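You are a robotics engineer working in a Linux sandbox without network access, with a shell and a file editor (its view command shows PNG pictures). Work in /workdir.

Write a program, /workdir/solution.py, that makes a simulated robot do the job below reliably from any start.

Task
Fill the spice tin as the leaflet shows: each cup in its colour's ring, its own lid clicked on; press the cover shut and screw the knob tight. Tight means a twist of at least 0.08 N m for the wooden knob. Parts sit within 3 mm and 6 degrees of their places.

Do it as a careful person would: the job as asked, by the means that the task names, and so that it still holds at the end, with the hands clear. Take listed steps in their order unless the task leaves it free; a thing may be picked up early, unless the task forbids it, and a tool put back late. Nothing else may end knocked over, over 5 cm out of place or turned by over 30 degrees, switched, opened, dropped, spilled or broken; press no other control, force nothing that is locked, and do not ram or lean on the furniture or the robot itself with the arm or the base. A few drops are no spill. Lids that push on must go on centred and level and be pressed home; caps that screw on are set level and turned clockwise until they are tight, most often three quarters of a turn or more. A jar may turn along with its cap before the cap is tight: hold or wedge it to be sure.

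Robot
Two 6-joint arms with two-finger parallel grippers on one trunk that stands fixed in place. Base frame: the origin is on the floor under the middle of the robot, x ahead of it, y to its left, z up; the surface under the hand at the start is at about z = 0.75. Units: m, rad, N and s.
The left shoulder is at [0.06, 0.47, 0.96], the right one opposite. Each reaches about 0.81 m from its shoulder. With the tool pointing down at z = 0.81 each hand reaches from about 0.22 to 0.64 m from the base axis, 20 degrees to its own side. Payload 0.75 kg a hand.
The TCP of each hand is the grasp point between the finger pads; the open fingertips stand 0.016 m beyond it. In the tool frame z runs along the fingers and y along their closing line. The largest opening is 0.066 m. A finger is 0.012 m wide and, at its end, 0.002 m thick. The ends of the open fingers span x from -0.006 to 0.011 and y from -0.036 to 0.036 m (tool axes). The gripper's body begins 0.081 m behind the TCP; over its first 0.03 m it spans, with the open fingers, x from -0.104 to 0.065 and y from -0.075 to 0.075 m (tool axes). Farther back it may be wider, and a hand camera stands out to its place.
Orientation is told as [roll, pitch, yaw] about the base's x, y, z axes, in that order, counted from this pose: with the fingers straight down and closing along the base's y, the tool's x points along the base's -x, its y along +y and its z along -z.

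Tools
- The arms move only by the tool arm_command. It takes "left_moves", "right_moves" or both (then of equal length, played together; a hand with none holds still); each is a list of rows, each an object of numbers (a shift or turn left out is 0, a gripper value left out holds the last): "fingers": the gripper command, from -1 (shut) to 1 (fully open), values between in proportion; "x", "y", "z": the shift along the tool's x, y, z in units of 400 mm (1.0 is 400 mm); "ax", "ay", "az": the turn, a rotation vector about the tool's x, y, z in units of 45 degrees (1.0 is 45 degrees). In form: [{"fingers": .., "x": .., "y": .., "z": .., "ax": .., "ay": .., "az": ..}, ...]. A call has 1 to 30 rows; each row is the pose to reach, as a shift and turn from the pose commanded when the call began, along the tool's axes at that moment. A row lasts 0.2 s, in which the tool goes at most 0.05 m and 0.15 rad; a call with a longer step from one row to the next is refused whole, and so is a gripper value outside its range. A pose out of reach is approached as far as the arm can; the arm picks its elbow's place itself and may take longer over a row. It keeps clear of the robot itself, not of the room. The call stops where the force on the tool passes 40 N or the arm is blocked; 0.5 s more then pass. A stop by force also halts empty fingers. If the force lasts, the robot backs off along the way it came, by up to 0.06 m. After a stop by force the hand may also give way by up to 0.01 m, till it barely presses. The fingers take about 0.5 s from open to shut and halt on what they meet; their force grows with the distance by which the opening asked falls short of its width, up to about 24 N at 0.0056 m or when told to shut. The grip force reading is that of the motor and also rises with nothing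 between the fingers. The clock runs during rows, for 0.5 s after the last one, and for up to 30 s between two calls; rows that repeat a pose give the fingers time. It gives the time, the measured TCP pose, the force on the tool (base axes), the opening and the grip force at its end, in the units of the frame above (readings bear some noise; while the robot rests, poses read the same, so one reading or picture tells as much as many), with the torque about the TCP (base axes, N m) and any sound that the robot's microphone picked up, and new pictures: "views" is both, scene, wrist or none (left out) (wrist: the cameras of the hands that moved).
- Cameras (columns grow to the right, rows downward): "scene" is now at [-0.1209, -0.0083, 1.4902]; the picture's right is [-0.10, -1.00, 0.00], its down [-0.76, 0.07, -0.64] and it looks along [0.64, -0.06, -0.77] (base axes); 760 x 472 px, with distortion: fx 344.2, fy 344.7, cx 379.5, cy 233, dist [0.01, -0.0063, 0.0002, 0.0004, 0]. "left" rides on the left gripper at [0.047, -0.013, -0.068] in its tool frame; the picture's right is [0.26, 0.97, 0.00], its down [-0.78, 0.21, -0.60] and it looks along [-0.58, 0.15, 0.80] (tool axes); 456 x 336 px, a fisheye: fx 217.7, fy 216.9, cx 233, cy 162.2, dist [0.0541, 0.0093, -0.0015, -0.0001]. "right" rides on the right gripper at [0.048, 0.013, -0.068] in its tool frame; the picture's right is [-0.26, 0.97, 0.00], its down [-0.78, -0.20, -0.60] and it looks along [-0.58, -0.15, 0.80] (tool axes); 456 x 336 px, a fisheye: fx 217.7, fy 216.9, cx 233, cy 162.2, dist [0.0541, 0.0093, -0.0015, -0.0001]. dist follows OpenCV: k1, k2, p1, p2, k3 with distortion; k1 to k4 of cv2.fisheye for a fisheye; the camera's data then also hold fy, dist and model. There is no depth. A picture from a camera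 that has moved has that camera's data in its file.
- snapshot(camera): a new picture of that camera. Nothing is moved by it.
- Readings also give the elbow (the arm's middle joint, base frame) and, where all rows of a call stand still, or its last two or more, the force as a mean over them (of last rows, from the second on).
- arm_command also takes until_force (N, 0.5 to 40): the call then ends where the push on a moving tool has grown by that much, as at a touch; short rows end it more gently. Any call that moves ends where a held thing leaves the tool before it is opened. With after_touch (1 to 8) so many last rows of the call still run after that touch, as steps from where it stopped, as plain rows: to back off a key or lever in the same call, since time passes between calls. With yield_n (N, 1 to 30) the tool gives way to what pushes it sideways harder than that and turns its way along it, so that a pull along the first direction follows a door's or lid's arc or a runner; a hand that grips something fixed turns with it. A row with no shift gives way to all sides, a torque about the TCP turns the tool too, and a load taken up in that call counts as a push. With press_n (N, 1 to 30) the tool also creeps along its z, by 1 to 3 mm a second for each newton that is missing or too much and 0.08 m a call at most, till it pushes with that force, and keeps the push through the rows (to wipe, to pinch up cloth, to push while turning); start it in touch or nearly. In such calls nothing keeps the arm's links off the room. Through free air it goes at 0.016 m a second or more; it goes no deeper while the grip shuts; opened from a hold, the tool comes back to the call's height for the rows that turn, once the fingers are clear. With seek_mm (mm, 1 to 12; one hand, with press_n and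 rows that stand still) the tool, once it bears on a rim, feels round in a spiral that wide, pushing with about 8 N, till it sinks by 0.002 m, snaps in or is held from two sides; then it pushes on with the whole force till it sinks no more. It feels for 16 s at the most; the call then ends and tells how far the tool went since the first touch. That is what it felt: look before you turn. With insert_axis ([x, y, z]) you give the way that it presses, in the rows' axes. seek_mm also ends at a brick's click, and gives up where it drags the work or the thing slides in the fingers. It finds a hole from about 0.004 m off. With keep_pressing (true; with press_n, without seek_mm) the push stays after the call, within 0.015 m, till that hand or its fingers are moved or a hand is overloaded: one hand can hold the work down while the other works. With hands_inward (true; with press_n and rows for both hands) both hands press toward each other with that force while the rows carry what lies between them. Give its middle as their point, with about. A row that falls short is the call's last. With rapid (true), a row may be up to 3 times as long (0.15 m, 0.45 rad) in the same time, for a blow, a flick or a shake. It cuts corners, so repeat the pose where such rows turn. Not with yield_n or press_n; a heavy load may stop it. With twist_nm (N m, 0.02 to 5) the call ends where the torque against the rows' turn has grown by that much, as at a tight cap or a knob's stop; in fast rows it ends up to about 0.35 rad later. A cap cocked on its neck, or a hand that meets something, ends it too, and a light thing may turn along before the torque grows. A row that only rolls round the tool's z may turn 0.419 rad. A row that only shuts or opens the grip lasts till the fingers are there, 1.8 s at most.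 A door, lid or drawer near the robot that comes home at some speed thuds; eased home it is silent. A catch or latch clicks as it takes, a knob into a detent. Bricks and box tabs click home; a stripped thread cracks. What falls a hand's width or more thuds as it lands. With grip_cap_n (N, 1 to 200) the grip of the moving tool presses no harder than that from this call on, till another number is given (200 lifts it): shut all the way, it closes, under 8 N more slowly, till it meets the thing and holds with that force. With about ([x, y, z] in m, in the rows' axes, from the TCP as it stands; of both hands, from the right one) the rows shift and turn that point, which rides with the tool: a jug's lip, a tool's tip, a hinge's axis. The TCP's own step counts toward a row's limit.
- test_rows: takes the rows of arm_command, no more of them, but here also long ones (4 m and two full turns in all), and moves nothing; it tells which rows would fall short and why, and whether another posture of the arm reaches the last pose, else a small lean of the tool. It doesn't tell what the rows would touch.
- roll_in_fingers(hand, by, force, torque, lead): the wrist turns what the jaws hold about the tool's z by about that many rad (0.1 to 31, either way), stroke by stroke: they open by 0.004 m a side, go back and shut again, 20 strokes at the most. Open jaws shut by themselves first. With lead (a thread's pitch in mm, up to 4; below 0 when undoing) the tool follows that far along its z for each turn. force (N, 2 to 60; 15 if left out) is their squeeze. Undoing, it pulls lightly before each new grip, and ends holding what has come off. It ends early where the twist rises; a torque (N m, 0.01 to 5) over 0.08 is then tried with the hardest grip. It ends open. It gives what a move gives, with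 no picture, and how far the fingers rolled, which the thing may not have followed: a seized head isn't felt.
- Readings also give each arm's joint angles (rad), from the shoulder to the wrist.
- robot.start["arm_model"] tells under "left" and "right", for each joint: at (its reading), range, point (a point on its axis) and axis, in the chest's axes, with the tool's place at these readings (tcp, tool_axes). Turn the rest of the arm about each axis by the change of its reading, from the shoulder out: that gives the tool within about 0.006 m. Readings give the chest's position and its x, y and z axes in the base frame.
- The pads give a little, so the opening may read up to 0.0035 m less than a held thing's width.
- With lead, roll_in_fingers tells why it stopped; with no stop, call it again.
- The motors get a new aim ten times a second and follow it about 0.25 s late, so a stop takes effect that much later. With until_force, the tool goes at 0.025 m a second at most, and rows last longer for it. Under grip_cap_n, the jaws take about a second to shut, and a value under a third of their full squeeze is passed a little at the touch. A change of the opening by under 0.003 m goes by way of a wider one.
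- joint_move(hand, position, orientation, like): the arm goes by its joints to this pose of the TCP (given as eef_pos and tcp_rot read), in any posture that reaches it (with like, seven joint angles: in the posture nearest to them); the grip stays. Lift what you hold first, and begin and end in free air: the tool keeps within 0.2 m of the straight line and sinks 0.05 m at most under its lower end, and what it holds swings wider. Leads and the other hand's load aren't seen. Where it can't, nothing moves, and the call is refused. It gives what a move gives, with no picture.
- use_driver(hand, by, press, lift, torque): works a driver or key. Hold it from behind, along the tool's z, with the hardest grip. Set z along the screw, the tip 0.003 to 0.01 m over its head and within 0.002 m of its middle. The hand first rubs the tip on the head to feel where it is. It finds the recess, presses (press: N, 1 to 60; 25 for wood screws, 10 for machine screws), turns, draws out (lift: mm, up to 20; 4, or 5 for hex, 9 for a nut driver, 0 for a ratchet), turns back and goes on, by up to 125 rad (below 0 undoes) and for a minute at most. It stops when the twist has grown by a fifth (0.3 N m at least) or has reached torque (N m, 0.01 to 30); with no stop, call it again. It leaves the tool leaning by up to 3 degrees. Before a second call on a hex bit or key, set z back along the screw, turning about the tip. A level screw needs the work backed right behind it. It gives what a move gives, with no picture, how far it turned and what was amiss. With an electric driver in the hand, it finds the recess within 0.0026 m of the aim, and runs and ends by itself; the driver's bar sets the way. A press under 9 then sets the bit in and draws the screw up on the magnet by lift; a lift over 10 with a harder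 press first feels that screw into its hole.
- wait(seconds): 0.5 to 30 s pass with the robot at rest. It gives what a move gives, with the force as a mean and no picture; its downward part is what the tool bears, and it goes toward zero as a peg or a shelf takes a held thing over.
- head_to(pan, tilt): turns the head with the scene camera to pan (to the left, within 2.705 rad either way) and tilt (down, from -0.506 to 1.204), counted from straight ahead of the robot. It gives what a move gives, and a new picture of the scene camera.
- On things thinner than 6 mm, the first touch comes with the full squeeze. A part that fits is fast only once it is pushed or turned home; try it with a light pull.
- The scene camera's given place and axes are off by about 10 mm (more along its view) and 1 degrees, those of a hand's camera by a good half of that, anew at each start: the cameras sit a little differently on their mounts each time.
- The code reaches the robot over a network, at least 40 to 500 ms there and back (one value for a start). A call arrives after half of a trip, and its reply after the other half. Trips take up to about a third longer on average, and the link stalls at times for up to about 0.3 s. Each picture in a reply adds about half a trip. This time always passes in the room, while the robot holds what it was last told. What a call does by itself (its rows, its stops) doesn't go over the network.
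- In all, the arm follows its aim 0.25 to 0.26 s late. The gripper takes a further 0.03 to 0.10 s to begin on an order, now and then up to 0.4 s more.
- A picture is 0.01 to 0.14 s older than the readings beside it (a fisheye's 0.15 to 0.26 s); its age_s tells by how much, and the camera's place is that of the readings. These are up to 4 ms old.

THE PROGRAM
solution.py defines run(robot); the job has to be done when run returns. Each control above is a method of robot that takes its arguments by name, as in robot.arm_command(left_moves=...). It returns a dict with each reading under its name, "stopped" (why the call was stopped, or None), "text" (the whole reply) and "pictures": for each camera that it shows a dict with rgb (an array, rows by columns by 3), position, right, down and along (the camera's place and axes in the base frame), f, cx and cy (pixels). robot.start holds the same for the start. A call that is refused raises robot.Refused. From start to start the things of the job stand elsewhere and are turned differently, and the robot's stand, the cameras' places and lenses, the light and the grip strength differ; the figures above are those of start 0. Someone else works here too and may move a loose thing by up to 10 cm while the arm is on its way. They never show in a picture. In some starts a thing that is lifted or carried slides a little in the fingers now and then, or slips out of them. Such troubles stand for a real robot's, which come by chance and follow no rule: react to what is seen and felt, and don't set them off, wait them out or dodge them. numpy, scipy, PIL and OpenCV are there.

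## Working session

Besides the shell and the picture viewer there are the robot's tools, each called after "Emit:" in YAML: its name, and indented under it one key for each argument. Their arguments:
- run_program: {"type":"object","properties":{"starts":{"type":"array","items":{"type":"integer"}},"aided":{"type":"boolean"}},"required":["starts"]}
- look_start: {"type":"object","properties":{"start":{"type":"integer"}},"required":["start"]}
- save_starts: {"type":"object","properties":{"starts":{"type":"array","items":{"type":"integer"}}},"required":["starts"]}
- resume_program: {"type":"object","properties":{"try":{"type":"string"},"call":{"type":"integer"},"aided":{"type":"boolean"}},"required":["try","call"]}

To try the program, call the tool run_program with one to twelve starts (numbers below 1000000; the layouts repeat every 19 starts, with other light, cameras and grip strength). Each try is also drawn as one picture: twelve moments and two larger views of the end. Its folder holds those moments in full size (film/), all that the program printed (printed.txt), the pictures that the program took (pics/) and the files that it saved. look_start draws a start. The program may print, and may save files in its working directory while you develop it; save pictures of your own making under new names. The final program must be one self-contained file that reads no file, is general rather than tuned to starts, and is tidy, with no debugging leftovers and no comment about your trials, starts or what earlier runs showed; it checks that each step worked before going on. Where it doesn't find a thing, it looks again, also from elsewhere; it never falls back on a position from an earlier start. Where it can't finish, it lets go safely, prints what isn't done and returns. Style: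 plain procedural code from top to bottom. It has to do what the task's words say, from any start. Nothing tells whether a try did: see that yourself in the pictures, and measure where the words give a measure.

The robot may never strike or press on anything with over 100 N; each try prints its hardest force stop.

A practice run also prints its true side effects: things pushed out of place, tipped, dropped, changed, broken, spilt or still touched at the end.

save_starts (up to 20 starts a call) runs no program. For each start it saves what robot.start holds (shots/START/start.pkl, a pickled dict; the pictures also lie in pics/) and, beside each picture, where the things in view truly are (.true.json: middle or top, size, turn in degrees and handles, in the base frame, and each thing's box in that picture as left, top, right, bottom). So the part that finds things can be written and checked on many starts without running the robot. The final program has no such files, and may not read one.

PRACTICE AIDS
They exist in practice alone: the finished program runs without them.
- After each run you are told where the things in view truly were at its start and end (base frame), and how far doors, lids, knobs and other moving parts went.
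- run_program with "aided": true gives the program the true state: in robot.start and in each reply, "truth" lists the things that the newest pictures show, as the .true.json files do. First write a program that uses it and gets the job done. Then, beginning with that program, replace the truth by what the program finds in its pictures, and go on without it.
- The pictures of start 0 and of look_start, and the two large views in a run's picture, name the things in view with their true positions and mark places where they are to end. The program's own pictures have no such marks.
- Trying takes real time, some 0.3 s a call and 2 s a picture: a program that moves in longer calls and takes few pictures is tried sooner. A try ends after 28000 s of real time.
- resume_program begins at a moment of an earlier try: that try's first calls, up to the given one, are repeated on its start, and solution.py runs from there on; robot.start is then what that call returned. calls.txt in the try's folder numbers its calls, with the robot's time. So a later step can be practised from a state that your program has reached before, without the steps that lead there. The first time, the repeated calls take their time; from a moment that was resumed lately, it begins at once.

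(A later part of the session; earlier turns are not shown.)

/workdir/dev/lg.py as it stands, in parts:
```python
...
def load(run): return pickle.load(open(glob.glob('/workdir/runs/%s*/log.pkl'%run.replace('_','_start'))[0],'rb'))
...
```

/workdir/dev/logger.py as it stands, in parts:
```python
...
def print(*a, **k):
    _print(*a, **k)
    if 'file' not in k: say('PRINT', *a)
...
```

View /tmp/g045.png

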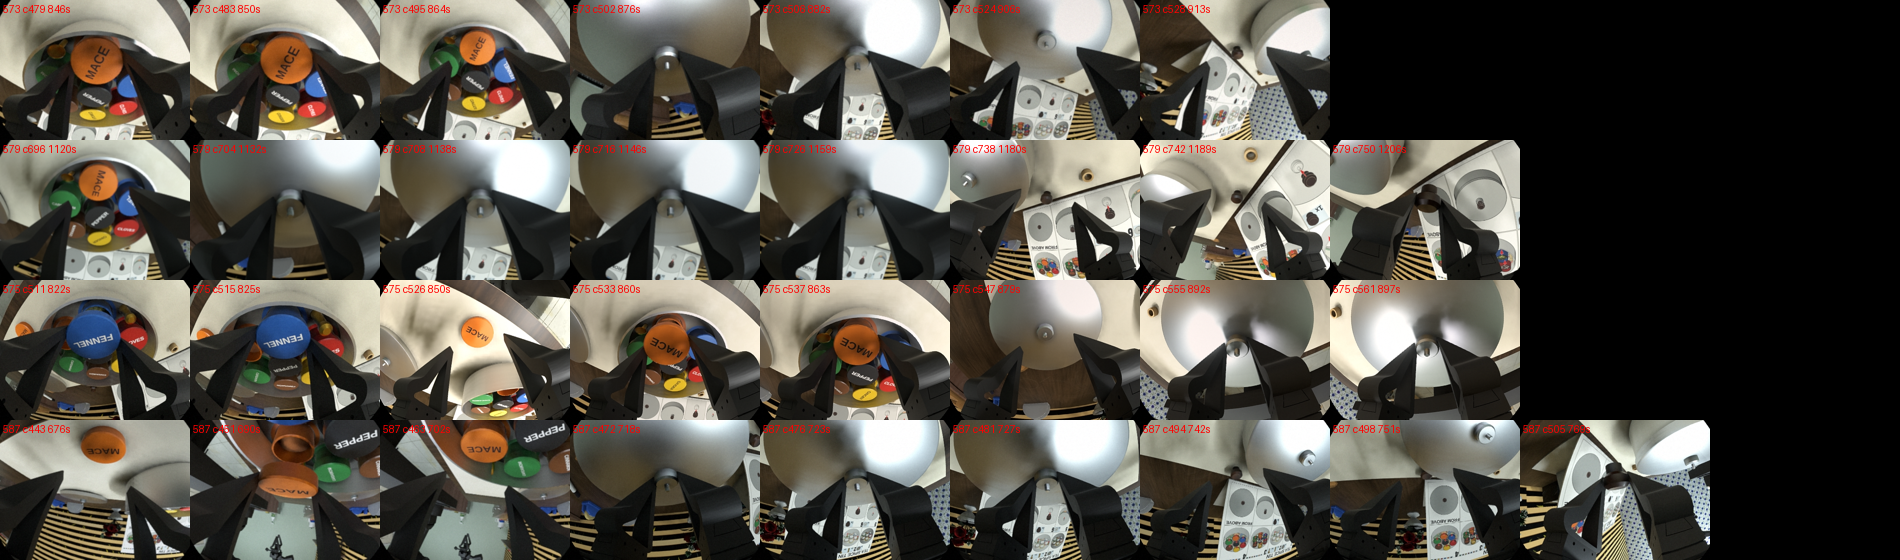

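```bash
cd /workdir; python3 - <<'E'
from PIL import Image, ImageDraw
import glob,re,numpy as np,cv2
rows=[]
for s in (572,577,578,580,582,570,574):
    calls=[l.split() for l in open(f'runs/045_start{s}/calls.txt')]
    snaps=[(int(c[0]),float(c[1])) for c in calls if c[3]=='snapshot']
    pics=[p for p in sorted(glob.glob(f'runs/045_start{s}/pics/*.png')) if not p.split('/')[-1].startswith('000')]
    last=0
    for i,p in enumerate(pics):
        h=cv2.cvtColor(cv2.imread(p),cv2.COLOR_BGR2HSV)[20:200,130:330]
        m=(h[...,1]>170)&(h[...,2]>90)&(h[...,0]>4)&(h[...,0]<18)
        if m.mean()>0.08: last=i
    ims=[]
    for (n,t),p in list(zip(snaps,pics))[last-1:last+6]:
        im=Image.open(p).convert('RGB').resize((170,125)); ImageDraw.Draw(im).text((3,3),f'{s} c{n} {t:.0f}s',fill=(255,0,0)); ims.append(im)
    rows.append(ims); print(s,[n for n,t in snaps[last-1:last+6]])
W=Image.new('RGB',(170*7,125*7))
for r,ims in enumerate(rows):
    for c,im in enumerate(ims): W.paste(im,(c*170,r*125))
W.save('/tmp/h045.png')
E
cat > dev/probe_truth.py <<'E'
def run(robot):
    seen = {}
    def note(reply):
        truth = reply.get('truth') or []
        groups = truth.values() if isinstance(truth, dict) else [truth]
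        for group in groups:
            for t in (group if isinstance(group, list) else [group]):
                if isinstance(t, dict):
                    seen[t.get('name')] = t.get('middle') or t.get('top')
    note(robot.start)
    note(robot.snapshot(camera='scene'))
    note(robot.snapshot(camera='left'))
    note(robot.snapshot(camera='right'))
    print('; '.join(f'{k} {v}' for k, v in seen.items() if k and any(w in k for w in ('cup', 'brass', 'tin', 'knob'))))
E
python3 -c "
import json,glob
print(str(json.load(open(sorted(glob.glob('shots/1001/pics/*scene.true.json'))[0])))[:400])"
```

```text
572 [618, 626, 628, 633, 635, 637, 639]
577 [425, 432, 434, 439, 441, 443, 450]
578 [594, 602, 604, 610, 612, 614, 620]
580 [567, 577, 579, 586, 588, 590, 592]
582 [452, 454, 461, 463, 468, 470, 472]
570 [469, 476, 479, 484, 486, 488, 496]
574 [428, 437, 439, 444, 446, 448, 450]
{'time_s': 0.0, 'things': [{'name': 'green spice cup', 'centre': [0.503, 0.269, 0.779], 'size': [0.048, 0.048, 0.042], 'yaw': -88.0, 'tilt': 0, 'foot_top_z': [0.758, 0.8], 'box': [300, 235, 317, 253]}, {'name': 'brown spice cup', 'centre': [0.274, 0.371, 0.779], 'size': [0.048, 0.048, 0.042], 'yaw': 166.0, 'tilt': 0, 'foot_top_z': [0.758, 0.8], 'box': [242, 296, 265, 319]}, {'name': 'yellow spice 
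```

View /tmp/h045.png

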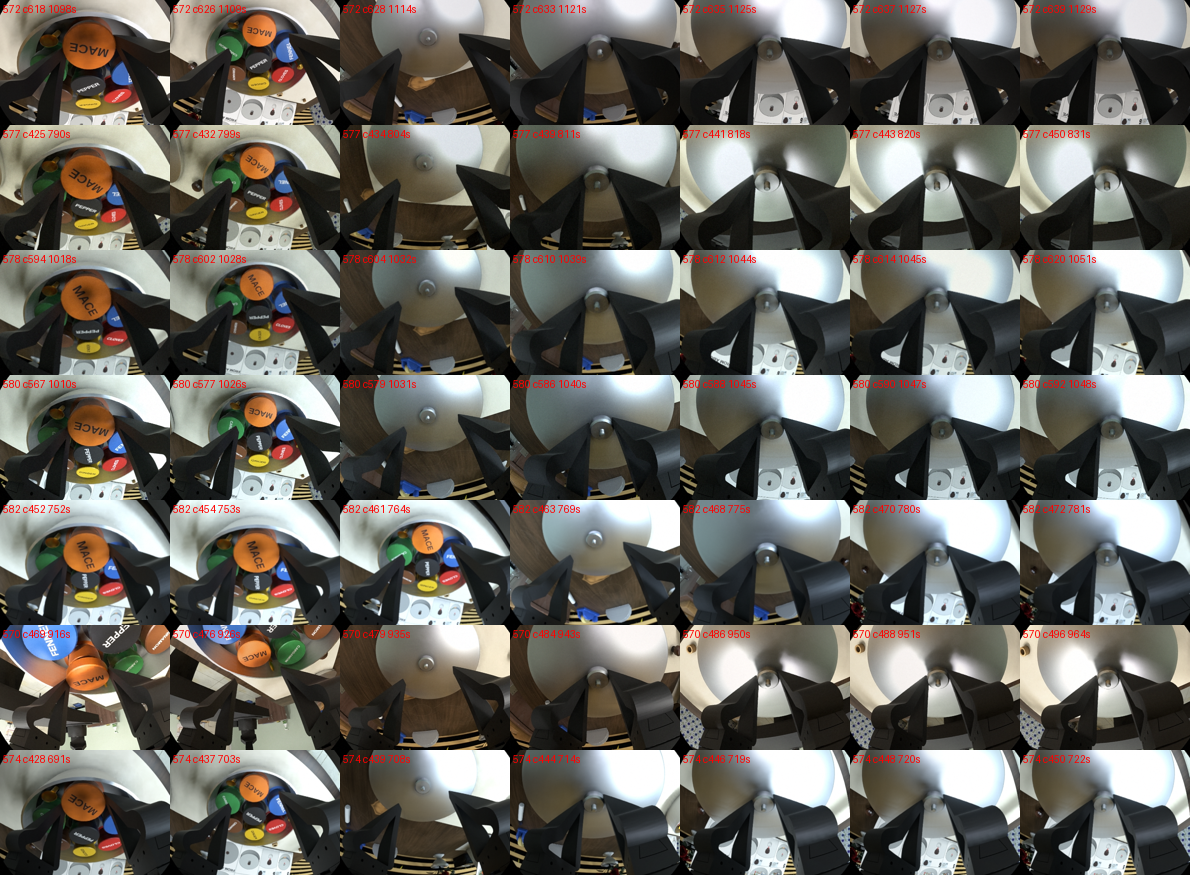

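```bash
cd /workdir; cmp solution.py dev/solution_final_045.py && echo final-in-place; cat > dev/probe_truth.py <<'E'
def run(robot):
    seen = {}
    def walk(x):
        if isinstance(x, dict):
            if 'name' in x and 'centre' in x:
                seen[x['name']] = (x['centre'], x.get('tilt'))
            else:
                for v in x.values():
                    walk(v)
        elif isinstance(x, (list, tuple)):
            for v in x:
                walk(v)
    walk(robot.start.get('truth'))
    for camera in ('scene', 'left', 'right'):
        walk(robot.snapshot(camera=camera).get('truth'))
    print('; '.join(f'{k} {v[0]} t{v[1]}' for k, v in seen.items() if any(w in k for w in ('cup', 'brass', 'tin', 'knob'))))
E
ls runs | tail -13 | tr '\n' ' '
```

```text
final-in-place
044_start380 045_start570 045_start571 045_start572 045_start573 045_start574 045_start575 045_start577 045_start578 045_start579 045_start580 045_start582 045_start587 
```

```bash
cd /workdir; cp dev/probe_truth.py solution.py
```

```text
(no output)
```

Emit:
resume_program:
  try: "045_start579"
  call: 698
  aided: true

```text
start 579: the program ran to its end; ended at 1126 s after 3 calls; force stops 2, the hardest at 40 N; side effects: none; picture: runs/046_start579/film.png
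truly, at the start (base frame, m): green spice cup middle [0.365, 0.185, 0.779], turned -59.0 degrees; brown spice cup middle [0.287, 0.329, 0.779], turned 168.0 degrees; yellow spice cup middle [0.348, 0.11, 0.779], turned 9.0 degrees; red spice cup middle [0.28, 0.11, 0.779], turned -90.0 degrees; blue spice cup middle [0.386, 0.377, 0.776], turned 145.0 degrees; orange spice cup middle [0.523, 0.171, 0.779], turned 105.0 degrees; black spice cup middle [0.442, 0.087, 0.779], turned 30.0 degrees; brass spice spoon middle [0.52, 0.29, 0.786], turned -90.0 degrees; brass pestle middle [0.52, 0.11, 0.787], turned -90.0 degrees; green cup lid middle [0.315, -0.225, 0.764], turned 75.0 degrees; brown cup lid middle [0.28, 0.2, 0.764], turned -90.0 degrees; yellow cup lid middle [0.274, -0.465, 0.764], turned 42.0 degrees; red cup lid middle [0.28, -0.36, 0.764], turned -90.0 degrees; blue cup lid middle [0.36, 0.29, 0.764], turned -90.0 degrees; orange cup lid middle [0.489, -0.212, 0.764], turned 0.0 degrees; black cup lid middle [0.495, 0.367, 0.762], turned -64.0 degrees
truly, at the end (base frame, m): green spice cup middle [0.383, -0.12, 0.783], turned 71.0 degrees; brown spice cup middle [0.441, -0.093, 0.783], turned -149.0 degrees; yellow spice cup middle [0.448, -0.031, 0.783], turned -22.0 degrees; red spice cup middle [0.397, 0.007, 0.783], turned -60.0 degrees; black spice cup middle [0.389, -0.055, 0.783], turned 29.0 degrees; brass spice spoon middle [0.338, -0.125, 0.79], turned -95.0 degrees; brass pestle middle [0.356, 0.023, 0.791], turned 114.0 degrees; green cup lid middle [0.383, -0.12, 0.805], turned 98.0 degrees; brown cup lid middle [0.441, -0.093, 0.804], turned 178.0 degrees; yellow cup lid middle [0.448, -0.031, 0.804], turned -26.0 degrees;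 red cup lid middle [0.397, 0.007, 0.804], turned 99.0 degrees; blue cup lid middle [0.338, -0.016, 0.804], turned -108.0 degrees; orange cup lid middle [0.33, -0.082, 0.804], turned 7.0 degrees; black cup lid middle [0.389, -0.055, 0.804], turned 162.0 degrees; tin cover middle [0.513, -0.418, 0.774], turned -45.0 degrees; wooden knob middle [0.539, 0.003, 0.772], turned 157.0 degrees
green spice cup [0.383, -0.12, 0.783] t0; brown spice cup [0.441, -0.093, 0.783] t0; yellow spice cup [0.448, -0.031, 0.783] t0; red spice cup [0.397, 0.007, 0.783] t0; blue spice cup [0.338, -0.016, 0.783] t0; orange spice cup [0.33, -0.082, 0.783] t0; black spice cup [0.389, -0.055, 0.783] t0; brass spice spoon [0.338, -0.125, 0.79] t0; brass pestle [0.356, 0.023, 0.791] t0; green cup lid [0.383, -0.12, 0.805] t0; brown cup lid [0.441, -0.093, 0.804] t0; yellow cup lid [0.448, -0.031, 0.804] t0; red cup lid [0.397, 0.007, 0.804] t0; blue cup lid [0.338, -0.016, 0.804] t0; orange cup lid [0.33, -0.082, 0.804] t0; black cup lid [0.389, -0.055, 0.804] t0; tin cover [0.513, -0.418, 0.774] t4; wooden knob [0.539, 0.003, 0.772] t0
```

```bash
cd /workdir; cp dev/solution_final_045.py solution.py
```

```text
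(no output)
```

```bash
cd /workdir; cmp solution.py dev/solution_final_045.py && echo final-in-place; ls -la --time-style=full-iso runs/046_start579 | head; grep -n "^ENTRY\|^SEAT\|^TIGHT" -A2 solution.py; grep -n "^def press_home" -A50 solution.py; ls runs/046_start579/pics
```

```text
final-in-place
total 1660
drwxr-xr-x   4 agent agent    4096 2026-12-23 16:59:39.973308377 +0000 .
drwxr-xr-x 130 agent agent    4096 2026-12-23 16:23:53.617217848 +0000 ..
-rw-r--r--   1 agent agent   16204 1970-01-01 00:00:00.000000000 +0000 calls.txt
drwxr-xr-x   2 agent agent    4096 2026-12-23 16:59:39.965308377 +0000 film
-rw-r--r--   1 agent agent 1655324 1970-01-01 00:00:00.000000000 +0000 film.png
drwxr-xr-x   2 agent agent    4096 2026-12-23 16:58:58.089306611 +0000 pics
-rw-r--r--   1 agent agent     737 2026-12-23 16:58:58.093306611 +0000 printed.txt
-rw-r--r--   1 agent agent     625 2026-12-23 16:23:53.624309833 +0000 solution.py
57:SEAT_Z = {'cup': -0.017, 'lid': 0.019, 'pestle': -0.017, 'spoon': -0.017, 'cover': 0.0375, 'knob': 0.063}
58-# How far over its seat a part can first touch what it goes in or on.
59:ENTRY = {'cup': 0.017, 'lid': 0.006, 'pestle': 0.017, 'spoon': 0.017, 'cover': 0.0085, 'knob': 0.006}
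60-# What a part that is dropped over the tin comes to lie on.
61-LANDING_Z = {'cup': 0.0, 'lid': 0.024, 'pestle': 0.0, 'spoon': 0.0, 'cover': 0.0445, 'knob': 0.0492}
1693:def press_home(hand, part):
1694-    """Press on the lid or cover with the fingertips, ever harder till it snaps; tells whether it did.
1695-
1696-    A snap between two moves is not heard, so a part that stays silent and lies all the way down counts as snapped."""
1697-    axes, top, snaps = tool_pose(hand)[:3, :3], carried(seat_of(part), SIZE[part[1]][1] * UP), state['snaps']
1698-    touch = pose(top - axes @ FINGERTIP, axes)
1699-    glide(hand, raised(touch, 0.015), gap=0.044 if part == COVER else 0.024)
1700-    glide(hand, touch, 0.004)
1701-    for push in (14, 22, 30) if part == COVER else (8, 14, 22):
1702-        if state['snaps'] == snaps:
1703-            glide(hand, touch, push=push)
1704-    state['snapped'] |= bool(abs(carried(tool_pose(hand), FINGERTIP)[2] - top[2]) < 0.002)
1705-    glide(hand, raised(touch, HOVER), 0.015)
1706-    work_fingers(hand, OPEN)
1707-    tin_may_have_slid(0.001)
1708-    return state['snaps'] > snaps
1709-
1710-
1711-def seat_part(hand, part):
1712-    """Put the held part in its place. A lid and the cover must snap, and what is not heard to must be seen to sit."""
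1713-    state['snapped'], snaps, must_snap = False, state['snaps'], part[1] in ('lid', 'cover')
1714-    lower_into_seat(hand)
1715-    left_at = let_go(hand, 0.006)
1716-    doubt(part, left_at)
1717-    if part == COVER or must_snap and not state['snapped']:
1718-        press_home(hand, part)
1719-    if must_snap and not state['snapped']:
1720-        raise Setback('it does not snap on')
1721-    for turned in (0.7, -0.7, None):
1722-        if see_seated(hand, part):
1723-            return
1724-        if must_snap and state['snaps'] > snaps:
1725-            note_placed(part, seat_of(part))
1726-            return
1727-        if turned:
1728-            look_at(hand, left_at[:3, 3], bearing_from(hand, left_at[:3, 3]) + turned, 0.17)
1729-    raise Setback('it does not sit in its place')
1730-
1731-
1732-# ---------------------------------------------------------------- the knob
1733-
1734-def screwing_pose(hand, roll, height):
1735-    """The tool upright on the stud's axis, rolled from straight ahead, its pads on the knob at this height."""
1736-    seat = seat_of(KNOB)[:3, 3]
1737-    return pose(seat + (height + 0.017 + PAD[2]) * UP, tool_axes(bearing_from(hand, seat) + roll))
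1738-
1739-
1740-def screwing_cost(hand):
1741-    return max(strain(hand, screwing_pose(hand, 0, height)) for height in (0, 0.02))
1742-
1743-
753_right.json
753_right.png
754_scene.json
754_scene.png
755_left.json
755_left.png
756_right.json
756_right.png
```

```bash
cd /workdir; cat > dev/probe_press.py <<'E'
import numpy as np
from scipy.spatial.transform import Rotation as R
def run(robot):
    def walk(x, seen):
        if isinstance(x, dict):
            if 'name' in x and 'centre' in x:
                seen[x['name']] = x
            else:
                for v in x.values():
                    walk(v, seen)
        elif isinstance(x, (list, tuple)):
            for v in x:
                walk(v, seen)
        return seen
    def show():
        seen = walk(robot.snapshot(camera='scene').get('truth'), {})
        print('; '.join(f"{k} {v['centre'][2]} {v['foot_top_z']}" for k, v in seen.items() if 'lid' in k or 'green' in k))
        return seen
    seen = show()
    print(seen['green cup lid'])
    r = robot.wait(seconds=0.5)
    base = np.diag([-1., 1, -1])
    def axes(r): return R.from_euler('xyz', r['right_tcp_rot']).as_matrix() @ base
    def go(goal, fingers, **kw):
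        nonlocal r
        A = axes(r); d = A.T @ (np.array(goal) - np.array(r['right_eef_pos']))
        n = int(max(2, np.ceil(np.linalg.norm(d) / 0.02)))
        rows = [dict(fingers=fingers, x=d[0]*k/n/0.4, y=d[1]*k/n/0.4, z=d[2]*k/n/0.4) for k in range(1, n+1)]
        r = robot.arm_command(right_moves=rows, **kw)
        print(np.round(r['right_eef_pos'], 4), r['stopped'], [l for l in r['text'].splitlines() if 'sound' in l.lower() or 'click' in l.lower()])
    p = np.array(r['right_eef_pos']); print(p, r['right_tcp_rot'])
    lid = np.array(seen['green cup lid']['centre'])
    go([p[0], p[1], 0.9], -0.3)
    go([lid[0], lid[1], 0.9], -0.3)
    go([lid[0], lid[1], 0.85], -0.3)
    go([lid[0], lid[1], 0.828], -0.3)
    for n in (8, 15, 25):
        r = robot.arm_command(right_moves=[dict(fingers=-0.3)] * 12, press_n=n)
        print(n, np.round(r['right_eef_pos'], 4), r['right_contact_force'], r['stopped'], [l for l in r['text'].splitlines() if 'sound' in l.lower() or 'click' in l.lower()])
    robot.snapshot(camera='right')
    go([lid[0], lid[1], 0.9], -0.3)
    go([lid[0], lid[1] - 0.25, 0.92], -0.3)
    show()
E
cp dev/probe_press.py solution.py; grep -n "click" dev/solution_final_045.py | head -5; grep -rhoE "cup lid[^;]{0,40}0\.80[5-9]\]" runs/*/printed.txt | head
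```

```text
cup lid [0.383, -0.12, 0.805]
```

Emit:
resume_program:
  try: "045_start579"
  call: 698
  aided: true

```text
start 579: the program ran to its end; ended at 1149 s after 13 calls; force stops 0; side effects: none; picture: runs/047_start579/film.png
truly, at the start (base frame, m): green spice cup middle [0.365, 0.185, 0.779], turned -59.0 degrees; brown spice cup middle [0.287, 0.329, 0.779], turned 168.0 degrees; yellow spice cup middle [0.348, 0.11, 0.779], turned 9.0 degrees; red spice cup middle [0.28, 0.11, 0.779], turned -90.0 degrees; blue spice cup middle [0.386, 0.377, 0.776], turned 145.0 degrees; orange spice cup middle [0.523, 0.171, 0.779], turned 105.0 degrees; black spice cup middle [0.442, 0.087, 0.779], turned 30.0 degrees; brass spice spoon middle [0.52, 0.29, 0.786], turned -90.0 degrees; brass pestle middle [0.52, 0.11, 0.787], turned -90.0 degrees; green cup lid middle [0.315, -0.225, 0.764], turned 75.0 degrees; brown cup lid middle [0.28, 0.2, 0.764], turned -90.0 degrees; yellow cup lid middle [0.274, -0.465, 0.764], turned 42.0 degrees; red cup lid middle [0.28, -0.36, 0.764], turned -90.0 degrees; blue cup lid middle [0.36, 0.29, 0.764], turned -90.0 degrees; orange cup lid middle [0.489, -0.212, 0.764], turned 0.0 degrees; black cup lid middle [0.495, 0.367, 0.762], turned -64.0 degrees
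truly, at the end (base frame, m): green spice cup middle [0.382, -0.119, 0.783], turned 71.0 degrees; brown spice cup middle [0.441, -0.093, 0.783], turned -149.0 degrees; yellow spice cup middle [0.448, -0.03, 0.783], turned -21.0 degrees; red spice cup middle [0.397, 0.008, 0.783], turned -60.0 degrees; blue spice cup middle [0.338, -0.016, 0.783], turned 111.0 degrees; orange spice cup middle [0.331, -0.081, 0.783], turned -33.0 degrees; black spice cup middle [0.389, -0.055, 0.783], turned 29.0 degrees; brass spice spoon middle [0.339, -0.124, 0.79], turned -95.0 degrees; brass pestle middle [0.356, 0.024, 0.791], turned 114.0 degrees; green cup lid middle [0.382, -0.119, 0.805], turned 98.0 degrees; brown cup lid middle [0.441, -0.093, 0.804], turned 178.0 degrees; yellow cup lid middle [0.448, -0.03, 0.804], turned -26.0 degrees; red cup lid middle [0.397, 0.008, 0.804], turned 99.0 degrees; blue cup lid middle [0.338, -0.016, 0.804], turned -108.0 degrees; orange cup lid middle [0.331, -0.081, 0.804], turned 7.0 degrees; black cup lid middle [0.389, -0.055, 0.804], turned 162.0 degrees
green spice cup 0.783 [0.762, 0.804]; green cup lid 0.805 [0.799, 0.811]; brown cup lid 0.804 [0.798, 0.81]; yellow cup lid 0.804 [0.798, 0.81]; red cup lid 0.804 [0.798, 0.81]; blue cup lid 0.804 [0.798, 0.81]; orange cup lid 0.804 [0.798, 0.81]; black cup lid 0.804 [0.798, 0.81]
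{'name': 'green cup lid', 'centre': [0.383, -0.12, 0.805], 'size': [0.054, 0.054, 0.012], 'yaw': 98.0, 'tilt': 0, 'foot_top_z': [0.799, 0.811]}
[ 0.5136 -0.4177  0.8353] [-0.028, 0.053, 0.145]
[ 0.5116 -0.4176  0.8874] None []
[ 0.3865 -0.1272  0.9068] None []
[ 0.3877 -0.1157  0.8552] None []
[ 0.3835 -0.1195  0.8276] None []
8 [ 0.3836 -0.1187  0.8263] [2.2, 0.6, 10.1] None []
15 [ 0.3839 -0.1177  0.8265] [-0.8, -1.1, 16.7] None []
25 [ 0.3841 -0.1169  0.8264] [-4.6, -4.5, 26.4] None []
[ 0.3759 -0.126   0.8656] None []
[ 0.3851 -0.3642  0.9236] None []
green spice cup 0.783 [0.762, 0.804]; green cup lid 0.805 [0.799, 0.811]; brown cup lid 0.804 [0.798, 0.81]; yellow cup lid 0.804 [0.798, 0.81]; red cup lid 0.804 [0.798, 0.81]; blue cup lid 0.804 [0.798, 0.81]; orange cup lid 0.804 [0.798, 0.81]; black cup lid 0.804 [0.798, 0.81]
```

```bash
cd /workdir; cp dev/solution_final_045.py solution.py
```

```text
(no output)
```

```bash
cd /workdir; grep -n "snaps'\] *+=" -B3 -A3 dev/solution_final_045.py; python3 - <<'E'
s=open('dev/probe_press.py').read()
i=s.index("    go([p[0], p[1], 0.9], -0.3)")
s=s[:i]+'''    go([p[0], p[1], 0.9], 1)
    go([lid[0], lid[1], 0.9], 1)
    r = robot.arm_command(right_moves=[dict(fingers=1, az=-0.1*k) for k in (1, 2, 3, 4)])
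    print(r['right_tcp_rot'])
    go([lid[0], lid[1], 0.85], 0.95)
    go([lid[0], lid[1], 0.835], 0.95)
    robot.snapshot(camera='right')
    go([lid[0], lid[1], 0.817], 0.95, until_force=6)
    robot.snapshot(camera='right')
    r = robot.arm_command(right_moves=[dict(fingers=-1)] * 6)
    print(r['text'][-700:])
    r = robot.arm_command(right_moves=[dict(z=-0.005*k/0.4) for k in range(1, 7)])
    print(r['right_eef_pos'], r['right_finger_gap'], r['right_contact_force'], r['stopped'])
    for cam in ('right', 'scene'):
        seen = walk(robot.snapshot(camera=cam).get('truth'), {})
        print([(k, v['centre'], v['tilt']) for k, v in seen.items() if 'green' in k])
'''
open('dev/probe_pull.py','w').write(s)
E
cp dev/probe_pull.py solution.py
```

```text
838-def listen(reply):
839-    """Count the snaps, and keep track of whether the last thing pressed on has snapped and not popped off again."""
840-    heard = str(reply.get('heard'))
841:    state['snaps'] += heard.count('snap')
842-    if 'snap' in heard or 'pop' in heard:
843-        state['snapped'] = heard.rfind('snap') > heard.rfind('pop')
844-    return reply
```

Emit:
resume_program:
  try: "045_start579"
  call: 698
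  aided: true

```text
start 579: the program ran to its end; ended at 1143 s after 14 calls; force stops 0; side effects: none; picture: runs/048_start579/film.png
truly, at the start (base frame, m): green spice cup middle [0.365, 0.185, 0.779], turned -59.0 degrees; brown spice cup middle [0.287, 0.329, 0.779], turned 168.0 degrees; yellow spice cup middle [0.348, 0.11, 0.779], turned 9.0 degrees; red spice cup middle [0.28, 0.11, 0.779], turned -90.0 degrees; blue spice cup middle [0.386, 0.377, 0.776], turned 145.0 degrees; orange spice cup middle [0.523, 0.171, 0.779], turned 105.0 degrees; black spice cup middle [0.442, 0.087, 0.779], turned 30.0 degrees; brass spice spoon middle [0.52, 0.29, 0.786], turned -90.0 degrees; brass pestle middle [0.52, 0.11, 0.787], turned -90.0 degrees; green cup lid middle [0.315, -0.225, 0.764], turned 75.0 degrees; brown cup lid middle [0.28, 0.2, 0.764], turned -90.0 degrees; yellow cup lid middle [0.274, -0.465, 0.764], turned 42.0 degrees; red cup lid middle [0.28, -0.36, 0.764], turned -90.0 degrees; blue cup lid middle [0.36, 0.29, 0.764], turned -90.0 degrees; orange cup lid middle [0.489, -0.212, 0.764], turned 0.0 degrees; black cup lid middle [0.495, 0.367, 0.762], turned -64.0 degrees
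truly, at the end (base frame, m): green spice cup middle [0.381, -0.118, 0.783], turned 73.0 degrees; brown spice cup middle [0.441, -0.093, 0.783], turned -149.0 degrees; yellow spice cup middle [0.448, -0.031, 0.783], turned -22.0 degrees; red spice cup middle [0.397, 0.008, 0.783], turned -60.0 degrees; blue spice cup middle [0.338, -0.016, 0.783], turned 111.0 degrees; orange spice cup middle [0.33, -0.081, 0.783], turned -34.0 degrees; black spice cup middle [0.389, -0.055, 0.783], turned 29.0 degrees; brass spice spoon middle [0.338, -0.124, 0.79], turned -95.0 degrees; brass pestle middle [0.356, 0.023, 0.791], turned 114.0 degrees; green cup lid middle [0.382, -0.118, 0.805], turned 100.0 degrees; brown cup lid middle [0.441, -0.093, 0.804], turned 178.0 degrees; yellow cup lid middle [0.448, -0.031, 0.804], turned -26.0 degrees; red cup lid middle [0.397, 0.008, 0.804], turned 99.0 degrees; blue cup lid middle [0.338, -0.016, 0.804], turned -108.0 degrees; orange cup lid middle [0.33, -0.081, 0.804], turned 7.0 degrees; black cup lid middle [0.389, -0.055, 0.804], turned 162.0 degrees
green spice cup 0.783 [0.762, 0.804]; green cup lid 0.805 [0.799, 0.811]; brown cup lid 0.804 [0.798, 0.81]; yellow cup lid 0.804 [0.798, 0.81]; red cup lid 0.804 [0.798, 0.81]; blue cup lid 0.804 [0.798, 0.81]; orange cup lid 0.804 [0.798, 0.81]; black cup lid 0.804 [0.798, 0.81]
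{'name': 'green cup lid', 'centre': [0.383, -0.12, 0.805], 'size': [0.054, 0.054, 0.012], 'yaw': 98.0, 'tilt': 0, 'foot_top_z': [0.799, 0.811]}
[ 0.5136 -0.4177  0.8353] [-0.028, 0.053, 0.145]
[ 0.5118 -0.418   0.888 ] None []
[ 0.3863 -0.1264  0.907 ] None []
[-0.026, 0.056, 0.452]
[ 0.3861 -0.1164  0.8544] None []
[ 0.3828 -0.1201  0.8355] None []
[ 0.3829 -0.1204  0.8269] stopped in row 2 (right hand): the force on the tool changed by as much as was asked; the commanded pose now lies on the row's line, as far along as the tool got []
asp_force: 0.0
left_joint angles: [0.019, -0.304, 0.0, 2.084, -0.01, 1.332, 0.024]
left_elbow: [0.027, 0.471, 1.264]
right_eef_pos: [0.3836, -0.1207, 0.8272]
right_tcp_rot: [-0.026, 0.044, 0.463]
right_contact_force: [0.3, -0.3, -0.1]
right_mean force: [-0.67, -0.56, 0.34]
right_wrist_torque: [-0.01, -0.05, 0.01]
right_finger_gap: 0.0
right_grasp_force: 21.4
right_joint angles: [0.827, 0.62, 0.0, 1.449, -0.009, 1.126, 0.368]
right_elbow: [0.211, -0.306, 1.17]
right joints allow a turn about the tool's z of: [2.618, -3.316]
chest position: [-0.0001, 0.0001, 0.96]
chest axes: [[1.0, 0.0, 0.0], [0.0, 1.0, 0.0], [0.0, 0.0, 1.0]]
head pan, tilt: [-0.136, 0.86]
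stops so far: 2, the hardest at 40 N
[0.3813, -0.1229, 0.8465] 0.0 [0.1, -0.6, -4.7] None
[('green spice cup', [0.381, -0.118, 0.783], 0), ('green cup lid', [0.382, -0.118, 0.805], 0)]
[('green spice cup', [0.381, -0.118, 0.783], 0), ('green cup lid', [0.382, -0.118, 0.805], 0)]
```

```bash
cd /workdir; cp dev/solution_final_045.py solution.py
```

```text
(no output)
```

```bash
cd /workdir; ls runs/048_start579/pics | tr '\n' ' '; python3 - <<'E'
from PIL import Image
import glob
ps=sorted(glob.glob('runs/048_start579/pics/*right.png'))[1:4]
W=Image.new('RGB',(456*3,336))
for i,p in enumerate(ps): W.paste(Image.open(p),(456*i,0))
W.save('/tmp/p.png')
E
```

```text
754_right.json 754_right.png 755_scene.json 755_scene.png 762_right.json 762_right.png 764_right.json 764_right.png 767_right.json 767_right.png 768_scene.json 768_scene.png 
```

View /tmp/p.png

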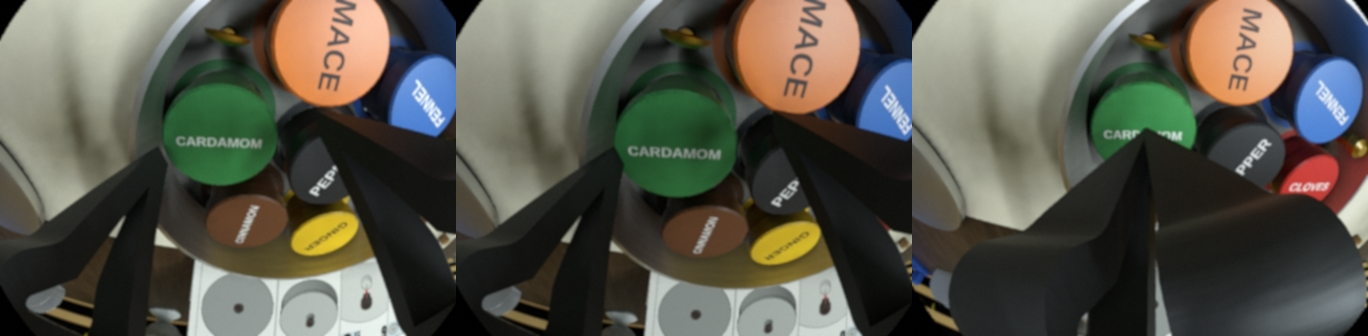

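```bash
cd /workdir; python3 - <<'E'
s=open('dev/probe_pull.py').read()
s=s.replace("    go([lid[0], lid[1], 0.85], 0.95)\n","    lid = lid - 0.0075 * axes(r)[:, 1] + 0.003 * axes(r)[:, 0]\n    go([lid[0], lid[1], 0.85], 0.95)\n")
s=s.replace("print(r['text'][-700:])","print(r['right_finger_gap'], r.get('heard'))")
s=s.replace("r['right_contact_force'], r['stopped'])\n    for cam","r['right_contact_force'], r['stopped'], r.get('heard'))\n    for cam")
s=s.replace("    seen = show()\n    print(seen['green cup lid'])","    seen = walk(robot.snapshot(camera='scene').get('truth'), {})")
open('dev/probe_pull.py','w').write(s)
E
cp dev/probe_pull.py solution.py
```

```text
(no output)
```

Emit:
resume_program:
  try: "045_start579"
  call: 698
  aided: true

```text
start 579: the program ran to its end; ended at 1143 s after 14 calls; force stops 0; side effects: none; picture: runs/049_start579/film.png
truly, at the start (base frame, m): green spice cup middle [0.365, 0.185, 0.779], turned -59.0 degrees; brown spice cup middle [0.287, 0.329, 0.779], turned 168.0 degrees; yellow spice cup middle [0.348, 0.11, 0.779], turned 9.0 degrees; red spice cup middle [0.28, 0.11, 0.779], turned -90.0 degrees; blue spice cup middle [0.386, 0.377, 0.776], turned 145.0 degrees; orange spice cup middle [0.523, 0.171, 0.779], turned 105.0 degrees; black spice cup middle [0.442, 0.087, 0.779], turned 30.0 degrees; brass spice spoon middle [0.52, 0.29, 0.786], turned -90.0 degrees; brass pestle middle [0.52, 0.11, 0.787], turned -90.0 degrees; green cup lid middle [0.315, -0.225, 0.764], turned 75.0 degrees; brown cup lid middle [0.28, 0.2, 0.764], turned -90.0 degrees; yellow cup lid middle [0.274, -0.465, 0.764], turned 42.0 degrees; red cup lid middle [0.28, -0.36, 0.764], turned -90.0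 degrees; blue cup lid middle [0.36, 0.29, 0.764], turned -90.0 degrees; orange cup lid middle [0.489, -0.212, 0.764], turned 0.0 degrees; black cup lid middle [0.495, 0.367, 0.762], turned -64.0 degrees
truly, at the end (base frame, m): green spice cup middle [0.383, -0.12, 0.783], turned 71.0 degrees; brown spice cup middle [0.441, -0.093, 0.783], turned -149.0 degrees; yellow spice cup middle [0.448, -0.031, 0.783], turned -22.0 degrees; red spice cup middle [0.397, 0.007, 0.783], turned -60.0 degrees; blue spice cup middle [0.338, -0.016, 0.783], turned 111.0 degrees; orange spice cup middle [0.33, -0.082, 0.783], turned -34.0 degrees; black spice cup middle [0.389, -0.055, 0.783], turned 29.0 degrees; brass spice spoon middle [0.338, -0.125, 0.79], turned -95.0 degrees; brass pestle middle [0.356, 0.023, 0.791], turned 114.0 degrees; green cup lid middle [0.383, -0.12, 0.805], turned 98.0 degrees; brown cup lid middle [0.441, -0.093, 0.804], turned 178.0 degrees; yellow cup lid middle [0.448, -0.031, 0.804], turned -26.0 degrees; red cup lid middle [0.397, 0.007, 0.804], turned 99.0 degrees; blue cup lid middle [0.338, -0.016, 0.804], turned -108.0 degrees; orange cup lid middle [0.33, -0.082, 0.804], turned 7.0 degrees; black cup lid middle [0.389, -0.055, 0.804], turned 162.0 degrees
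[ 0.5136 -0.4177  0.8353] [-0.028, 0.053, 0.145]
[ 0.5117 -0.418   0.888 ] None []
[ 0.3856 -0.1263  0.9065] None []
[-0.026, 0.058, 0.454]
[ 0.3876 -0.1244  0.8556] None []
[ 0.3847 -0.1275  0.8397] None []
[ 0.3842 -0.1276  0.8397] stopped in row 2 (right hand): the force on the tool changed by as much as was asked; the commanded pose now lies on the row's line, as far along as the tool got []
0.0 None
[0.3824, -0.1296, 0.8596] 0.0 [0.0, -0.4, -4.7] None None
[('green spice cup', [0.383, -0.12, 0.783], 0), ('green cup lid', [0.383, -0.12, 0.805], 0)]
[('green spice cup', [0.383, -0.12, 0.783], 0), ('green cup lid', [0.383, -0.12, 0.805], 0)]
```

```bash
cd /workdir; cp dev/solution_final_045.py solution.py
```

```text
(no output)
```

```bash
cd /workdir; sed -i 's/, 0.817\], 0.95, until_force=6)/, 0.814], 0.95)/' dev/probe_pull.py; cp dev/probe_pull.py solution.py
```

```text
(no output)
```

Emit:
resume_program:
  try: "045_start579"
  call: 698
  aided: true

```text
start 579: the program ran to its end; ended at 1143 s after 14 calls; force stops 1, the hardest at 48 N; side effects: none; picture: runs/050_start579/film.png
truly, at the start (base frame, m): green spice cup middle [0.365, 0.185, 0.779], turned -59.0 degrees; brown spice cup middle [0.287, 0.329, 0.779], turned 168.0 degrees; yellow spice cup middle [0.348, 0.11, 0.779], turned 9.0 degrees; red spice cup middle [0.28, 0.11, 0.779], turned -90.0 degrees; blue spice cup middle [0.386, 0.377, 0.776], turned 145.0 degrees; orange spice cup middle [0.523, 0.171, 0.779], turned 105.0 degrees; black spice cup middle [0.442, 0.087, 0.779], turned 30.0 degrees; brass spice spoon middle [0.52, 0.29, 0.786], turned -90.0 degrees; brass pestle middle [0.52, 0.11, 0.787], turned -90.0 degrees; green cup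 lid middle [0.315, -0.225, 0.764], turned 75.0 degrees; brown cup lid middle [0.28, 0.2, 0.764], turned -90.0 degrees; yellow cup lid middle [0.274, -0.465, 0.764], turned 42.0 degrees; red cup lid middle [0.28, -0.36, 0.764], turned -90.0 degrees; blue cup lid middle [0.36, 0.29, 0.764], turned -90.0 degrees; orange cup lid middle [0.489, -0.212, 0.764], turned 0.0 degrees; black cup lid middle [0.495, 0.367, 0.762], turned -64.0 degrees
truly, at the end (base frame, m): green spice cup middle [0.381, -0.122, 0.783], turned 70.0 degrees; brown spice cup middle [0.439, -0.097, 0.783], turned -150.0 degrees; yellow spice cup middle [0.448, -0.035, 0.783], turned -23.0 degrees; red spice cup middle [0.397, 0.004, 0.783], turned -61.0 degrees; blue spice cup middle [0.338, -0.018, 0.783], turned 110.0 degrees; orange spice cup middle [0.329, -0.083, 0.783], turned -35.0 degrees; black spice cup middle [0.388, -0.058, 0.783], turned 28.0 degrees; brass spice spoon middle [0.336, -0.126, 0.79], turned -96.0 degrees; brass pestle middle [0.356, 0.021, 0.791], turned 113.0 degrees; green cup lid middle [0.381, -0.122, 0.805], turned 97.0 degrees; brown cup lid middle [0.439, -0.097, 0.804], turned 177.0 degrees; yellow cup lid middle [0.448, -0.035, 0.804], turned -27.0 degrees; red cup lid middle [0.397, 0.004, 0.804], turned 98.0 degrees; blue cup lid middle [0.338, -0.018, 0.804], turned -109.0 degrees; orange cup lid middle [0.329, -0.083, 0.804], turned 6.0 degrees; black cup lid middle [0.388, -0.058, 0.804], turned 161.0 degrees
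[ 0.5136 -0.4177  0.8353] [-0.028, 0.053, 0.145]
[ 0.5118 -0.418   0.888 ] None []
[ 0.3863 -0.1264  0.907 ] None []
[-0.026, 0.056, 0.45]
[ 0.3865 -0.1249  0.8551] None []
[ 0.3846 -0.1271  0.8399] None []
[ 0.3829 -0.126   0.8319] stopped in row 2 (right hand): the force on the tool passed its limit at 48 N (the readings are from after the stop); the commanded pose is now the measured one []
0.0 None
[0.3814, -0.1277, 0.8596] 0.0 [-0.2, 0.6, -4.9] None None
[('green spice cup', [0.381, -0.122, 0.783], 0), ('green cup lid', [0.381, -0.122, 0.805], 0)]
[('green spice cup', [0.381, -0.122, 0.783], 0), ('green cup lid', [0.381, -0.122, 0.805], 0)]
```

```bash
cd /workdir; cp dev/solution_final_045.py solution.py
```

```text
(no output)
```

```bash
cd /workdir; sed -i 's/lid - 0.0075 \*/lid - 0.0045 */; s/\], 0.95)/], 0.84)/' dev/probe_pull.py; grep -n "0.84" dev/probe_pull.py; cp dev/probe_pull.py solution.py
```

```text
37:    go([lid[0], lid[1], 0.85], 0.84)
38:    go([lid[0], lid[1], 0.835], 0.84)
40:    go([lid[0], lid[1], 0.814], 0.84)
```

Emit:
resume_program:
  try: "045_start579"
  call: 698
  aided: true

```text
start 579: the program ran to its end; ended at 1142 s after 14 calls; force stops 0; side effects: none; picture: runs/051_start579/film.png
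truly, at the start (base frame, m): green spice cup middle [0.365, 0.185, 0.779], turned -59.0 degrees; brown spice cup middle [0.287, 0.329, 0.779], turned 168.0 degrees; yellow spice cup middle [0.348, 0.11, 0.779], turned 9.0 degrees; red spice cup middle [0.28, 0.11, 0.779], turned -90.0 degrees; blue spice cup middle [0.386, 0.377, 0.776], turned 145.0 degrees; orange spice cup middle [0.523, 0.171, 0.779], turned 105.0 degrees; black spice cup middle [0.442, 0.087, 0.779], turned 30.0 degrees; brass spice spoon middle [0.52, 0.29, 0.786], turned -90.0 degrees; brass pestle middle [0.52, 0.11, 0.787], turned -90.0 degrees; green cup lid middle [0.315, -0.225, 0.764], turned 75.0 degrees; brown cup lid middle [0.28, 0.2, 0.764], turned -90.0 degrees; yellow cup lid middle [0.274, -0.465, 0.764], turned 42.0 degrees; red cup lid middle [0.28, -0.36, 0.764], turned -90.0 degrees; blue cup lid middle [0.36, 0.29, 0.764], turned -90.0 degrees; orange cup lid middle [0.489, -0.212, 0.764], turned 0.0 degrees; black cup lid middle [0.495, 0.367, 0.762], turned -64.0 degrees
truly, at the end (base frame, m): green spice cup middle [0.381, -0.104, 0.783], turned 70.0 degrees; brown spice cup middle [0.44, -0.08, 0.783], turned -150.0 degrees; yellow spice cup middle [0.448, -0.017, 0.783], turned -22.0 degrees; red spice cup middle [0.397, 0.022, 0.783], turned -61.0 degrees; blue spice cup middle [0.338, -0.002, 0.783], turned 111.0 degrees; orange spice cup middle [0.33, -0.066, 0.783], turned -34.0 degrees; black spice cup middle [0.389, -0.041, 0.783], turned 28.0 degrees; brass spice spoon middle [0.338, -0.11, 0.79], turned -96.0 degrees; brass pestle middle [0.356, 0.038, 0.791], turned 114.0 degrees; green cup lid middle [0.381, -0.104, 0.805], turned 98.0 degrees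; brown cup lid middle [0.44, -0.08, 0.804], turned 178.0 degrees; yellow cup lid middle [0.448, -0.017, 0.804], turned -26.0 degrees; red cup lid middle [0.397, 0.022, 0.804], turned 99.0 degrees; blue cup lid middle [0.338, -0.002, 0.804], turned -108.0 degrees; orange cup lid middle [0.33, -0.066, 0.804], turned 6.0 degrees; black cup lid middle [0.389, -0.041, 0.804], turned 161.0 degrees
[ 0.5136 -0.4177  0.8353] [-0.028, 0.053, 0.145]
[ 0.5117 -0.418   0.888 ] None []
[ 0.3856 -0.1263  0.9065] None []
[-0.026, 0.058, 0.454]
[ 0.3868 -0.1219  0.8556] None []
[ 0.3826 -0.1261  0.8348] None []
[ 0.3837 -0.1231  0.8269] None []
0.0 None
[0.3764, -0.1291, 0.8282] 0.0 [-0.6, -0.2, -4.7] None None
[('green spice cup', [0.381, -0.104, 0.783], 0), ('green cup lid', [0.381, -0.104, 0.805], 0)]
[('green spice cup', [0.381, -0.104, 0.783], 0), ('green cup lid', [0.381, -0.104, 0.805], 0)]
```

```bash
cd /workdir; cp dev/solution_final_045.py solution.py
```

```text
(no output)
```

```bash
cd /workdir; python3 - <<'E'
s=open('dev/probe_pull.py').read()
i=s.index("    r = robot.arm_command(right_moves=[dict(fingers=1, az=")
s=s[:i]+'''    r = robot.arm_command(right_moves=[dict(fingers=1, az=0.1*k) for k in (1, 2, 3)])
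    go([lid[0] + 0.005, lid[1] - 0.005, 0.85], 0.84)
    go([lid[0] + 0.005, lid[1] - 0.005, 0.834], 0.84)
    for k in range(5):
        b = walk(robot.snapshot(camera='right').get('truth'), {})['green cup lid']['box']
        du, dv = (b[0] + b[2]) / 2 - 233, (b[1] + b[3]) / 2 - 124
        print(b, du, dv, r['right_eef_pos'])
        if abs(du) < 3 and abs(dv) < 8: break
        d = (du * np.array([-0.26, 0.97]) + dv / 0.8 * np.array([-0.97, -0.26])) * 0.1 / 217 * 0.8
        r = robot.arm_command(right_moves=[dict(x=d[0] / 0.4, y=d[1] / 0.4)] * 2)
    r = robot.arm_command(right_moves=[dict(z=0.003*k/0.4) for k in range(1, 7)])
    print(r['right_eef_pos'], r['stopped'])
    robot.snapshot(camera='right')
    r = robot.arm_command(right_moves=[dict(fingers=-1)] * 6)
    print(r['right_finger_gap'], r.get('heard'))
    r = robot.arm_command(right_moves=[dict(z=-0.005*k/0.4) for k in range(1, 7)])
    print(r['right_eef_pos'], r['right_finger_gap'], r['right_contact_force'], r['stopped'], r.get('heard'))
    seen = walk(robot.snapshot(camera='right').get('truth'), {})
    print([(k, v['centre'], v['tilt']) for k, v in seen.items() if 'green' in k])
'''
open('dev/probe_pull.py','w').write(s)
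E
cp dev/probe_pull.py solution.py
```

```text
(no output)
```

Emit:
resume_program:
  try: "045_start579"
  call: 698
  aided: true

```text
start 579: the program crashed; ended at 1136 s after 8 calls; force stops 0; side effects: none; picture: runs/052_start579/film.png
truly, at the start (base frame, m): green spice cup middle [0.365, 0.185, 0.779], turned -59.0 degrees; brown spice cup middle [0.287, 0.329, 0.779], turned 168.0 degrees; yellow spice cup middle [0.348, 0.11, 0.779], turned 9.0 degrees; red spice cup middle [0.28, 0.11, 0.779], turned -90.0 degrees; blue spice cup middle [0.386, 0.377, 0.776], turned 145.0 degrees; orange spice cup middle [0.523, 0.171, 0.779], turned 105.0 degrees; black spice cup middle [0.442, 0.087, 0.779], turned 30.0 degrees; brass spice spoon middle [0.52, 0.29, 0.786], turned -90.0 degrees; brass pestle middle [0.52, 0.11, 0.787], turned -90.0 degrees; green cup lid middle [0.315, -0.225, 0.764], turned 75.0 degrees; brown cup lid middle [0.28, 0.2, 0.764], turned -90.0 degrees; yellow cup lid middle [0.274, -0.465, 0.764], turned 42.0 degrees; red cup lid middle [0.28, -0.36, 0.764], turned -90.0 degrees; blue cup lid middle [0.36, 0.29, 0.764], turned -90.0 degrees; orange cup lid middle [0.489, -0.212, 0.764], turned 0.0 degrees; black cup lid middle [0.495, 0.367, 0.762], turned -64.0 degrees
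truly, at the end (base frame, m): green spice cup middle [0.383, -0.12, 0.783], turned 71.0 degrees; brown spice cup middle [0.441, -0.093, 0.783], turned -149.0 degrees; yellow spice cup middle [0.448, -0.031, 0.783], turned -22.0 degrees; red spice cup middle [0.397, 0.007, 0.783], turned -60.0 degrees; blue spice cup middle [0.338, -0.016, 0.783], turned 111.0 degrees; black spice cup middle [0.389, -0.055, 0.783], turned 29.0 degrees; brass spice spoon middle [0.338, -0.125, 0.79], turned -95.0 degrees; brass pestle middle [0.356, 0.023, 0.791], turned 114.0 degrees; green cup lid middle [0.383, -0.12, 0.805], turned 98.0 degrees; brown cup lid middle [0.441, -0.093, 0.804], turned 178.0 degrees; yellow cup lid middle [0.448, -0.031, 0.804], turned -26.0 degrees; red cup lid middle [0.397, 0.007, 0.804], turned 99.0 degrees; blue cup lid middle [0.338, -0.016, 0.804], turned -108.0 degrees; orange cup lid middle [0.33, -0.082, 0.804], turned 7.0 degrees; black cup lid middle [0.389, -0.055, 0.804], turned 162.0 degrees; tin cover middle [0.513, -0.418, 0.774], turned -45.0 degrees
[ 0.5136 -0.4177  0.8353] [-0.028, 0.053, 0.145]
[ 0.5118 -0.418   0.888 ] None []
[ 0.3863 -0.1264  0.907 ] None []
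[ 0.3915 -0.1208  0.8552] None []
[ 0.3874 -0.1251  0.8344] None []
Traceback (most recent call last):
  File "solution.py", line 38, in run
    b = walk(robot.snapshot(camera='right').get('truth'), {})['green cup lid']['box']
        ~~~~~~~~~~~~~~~~~~~~~~~~~~~~~~~~~~~~~~~~~~~~~~~~~~~~~~~~~~~~~~~~~~~~~~^^^^^^^
KeyError: 'box'
```

```bash
cd /workdir; cp dev/solution_final_045.py solution.py
```

```text
(no output)
```

```bash
cd /workdir; python3 - <<'E'
s=open('dev/probe_pull.py').read()
s=s.replace("""        b = walk(robot.snapshot(camera='right').get('truth'), {})['green cup lid']['box']
        du, dv = (b[0] + b[2]) / 2 - 233, (b[1] + b[3]) / 2 - 124
""","""        im = robot.snapshot(camera='right')['pictures']['right']['rgb'].astype(float)
        m = (im[..., 1] > 1.5 * im[..., 0]) & (im[..., 1] > 1.3 * im[..., 2]) & (im[..., 1] > 50)
        m[:115] = False; m[230:] = False; m[:, :140] = False; m[:, 330:] = False
        cols, rows = np.nonzero(m.sum(0) > 4)[0], np.nonzero(m.sum(1) > 4)[0]
        b = cols[0], cols[-1], rows[-1]
        du, dv = (b[0] + b[1]) / 2 - 235, b[2] - 55 - 128
""")
open('dev/probe_pull.py','w').write(s)
E
cp dev/probe_pull.py solution.py
```

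```text
(no output)
```

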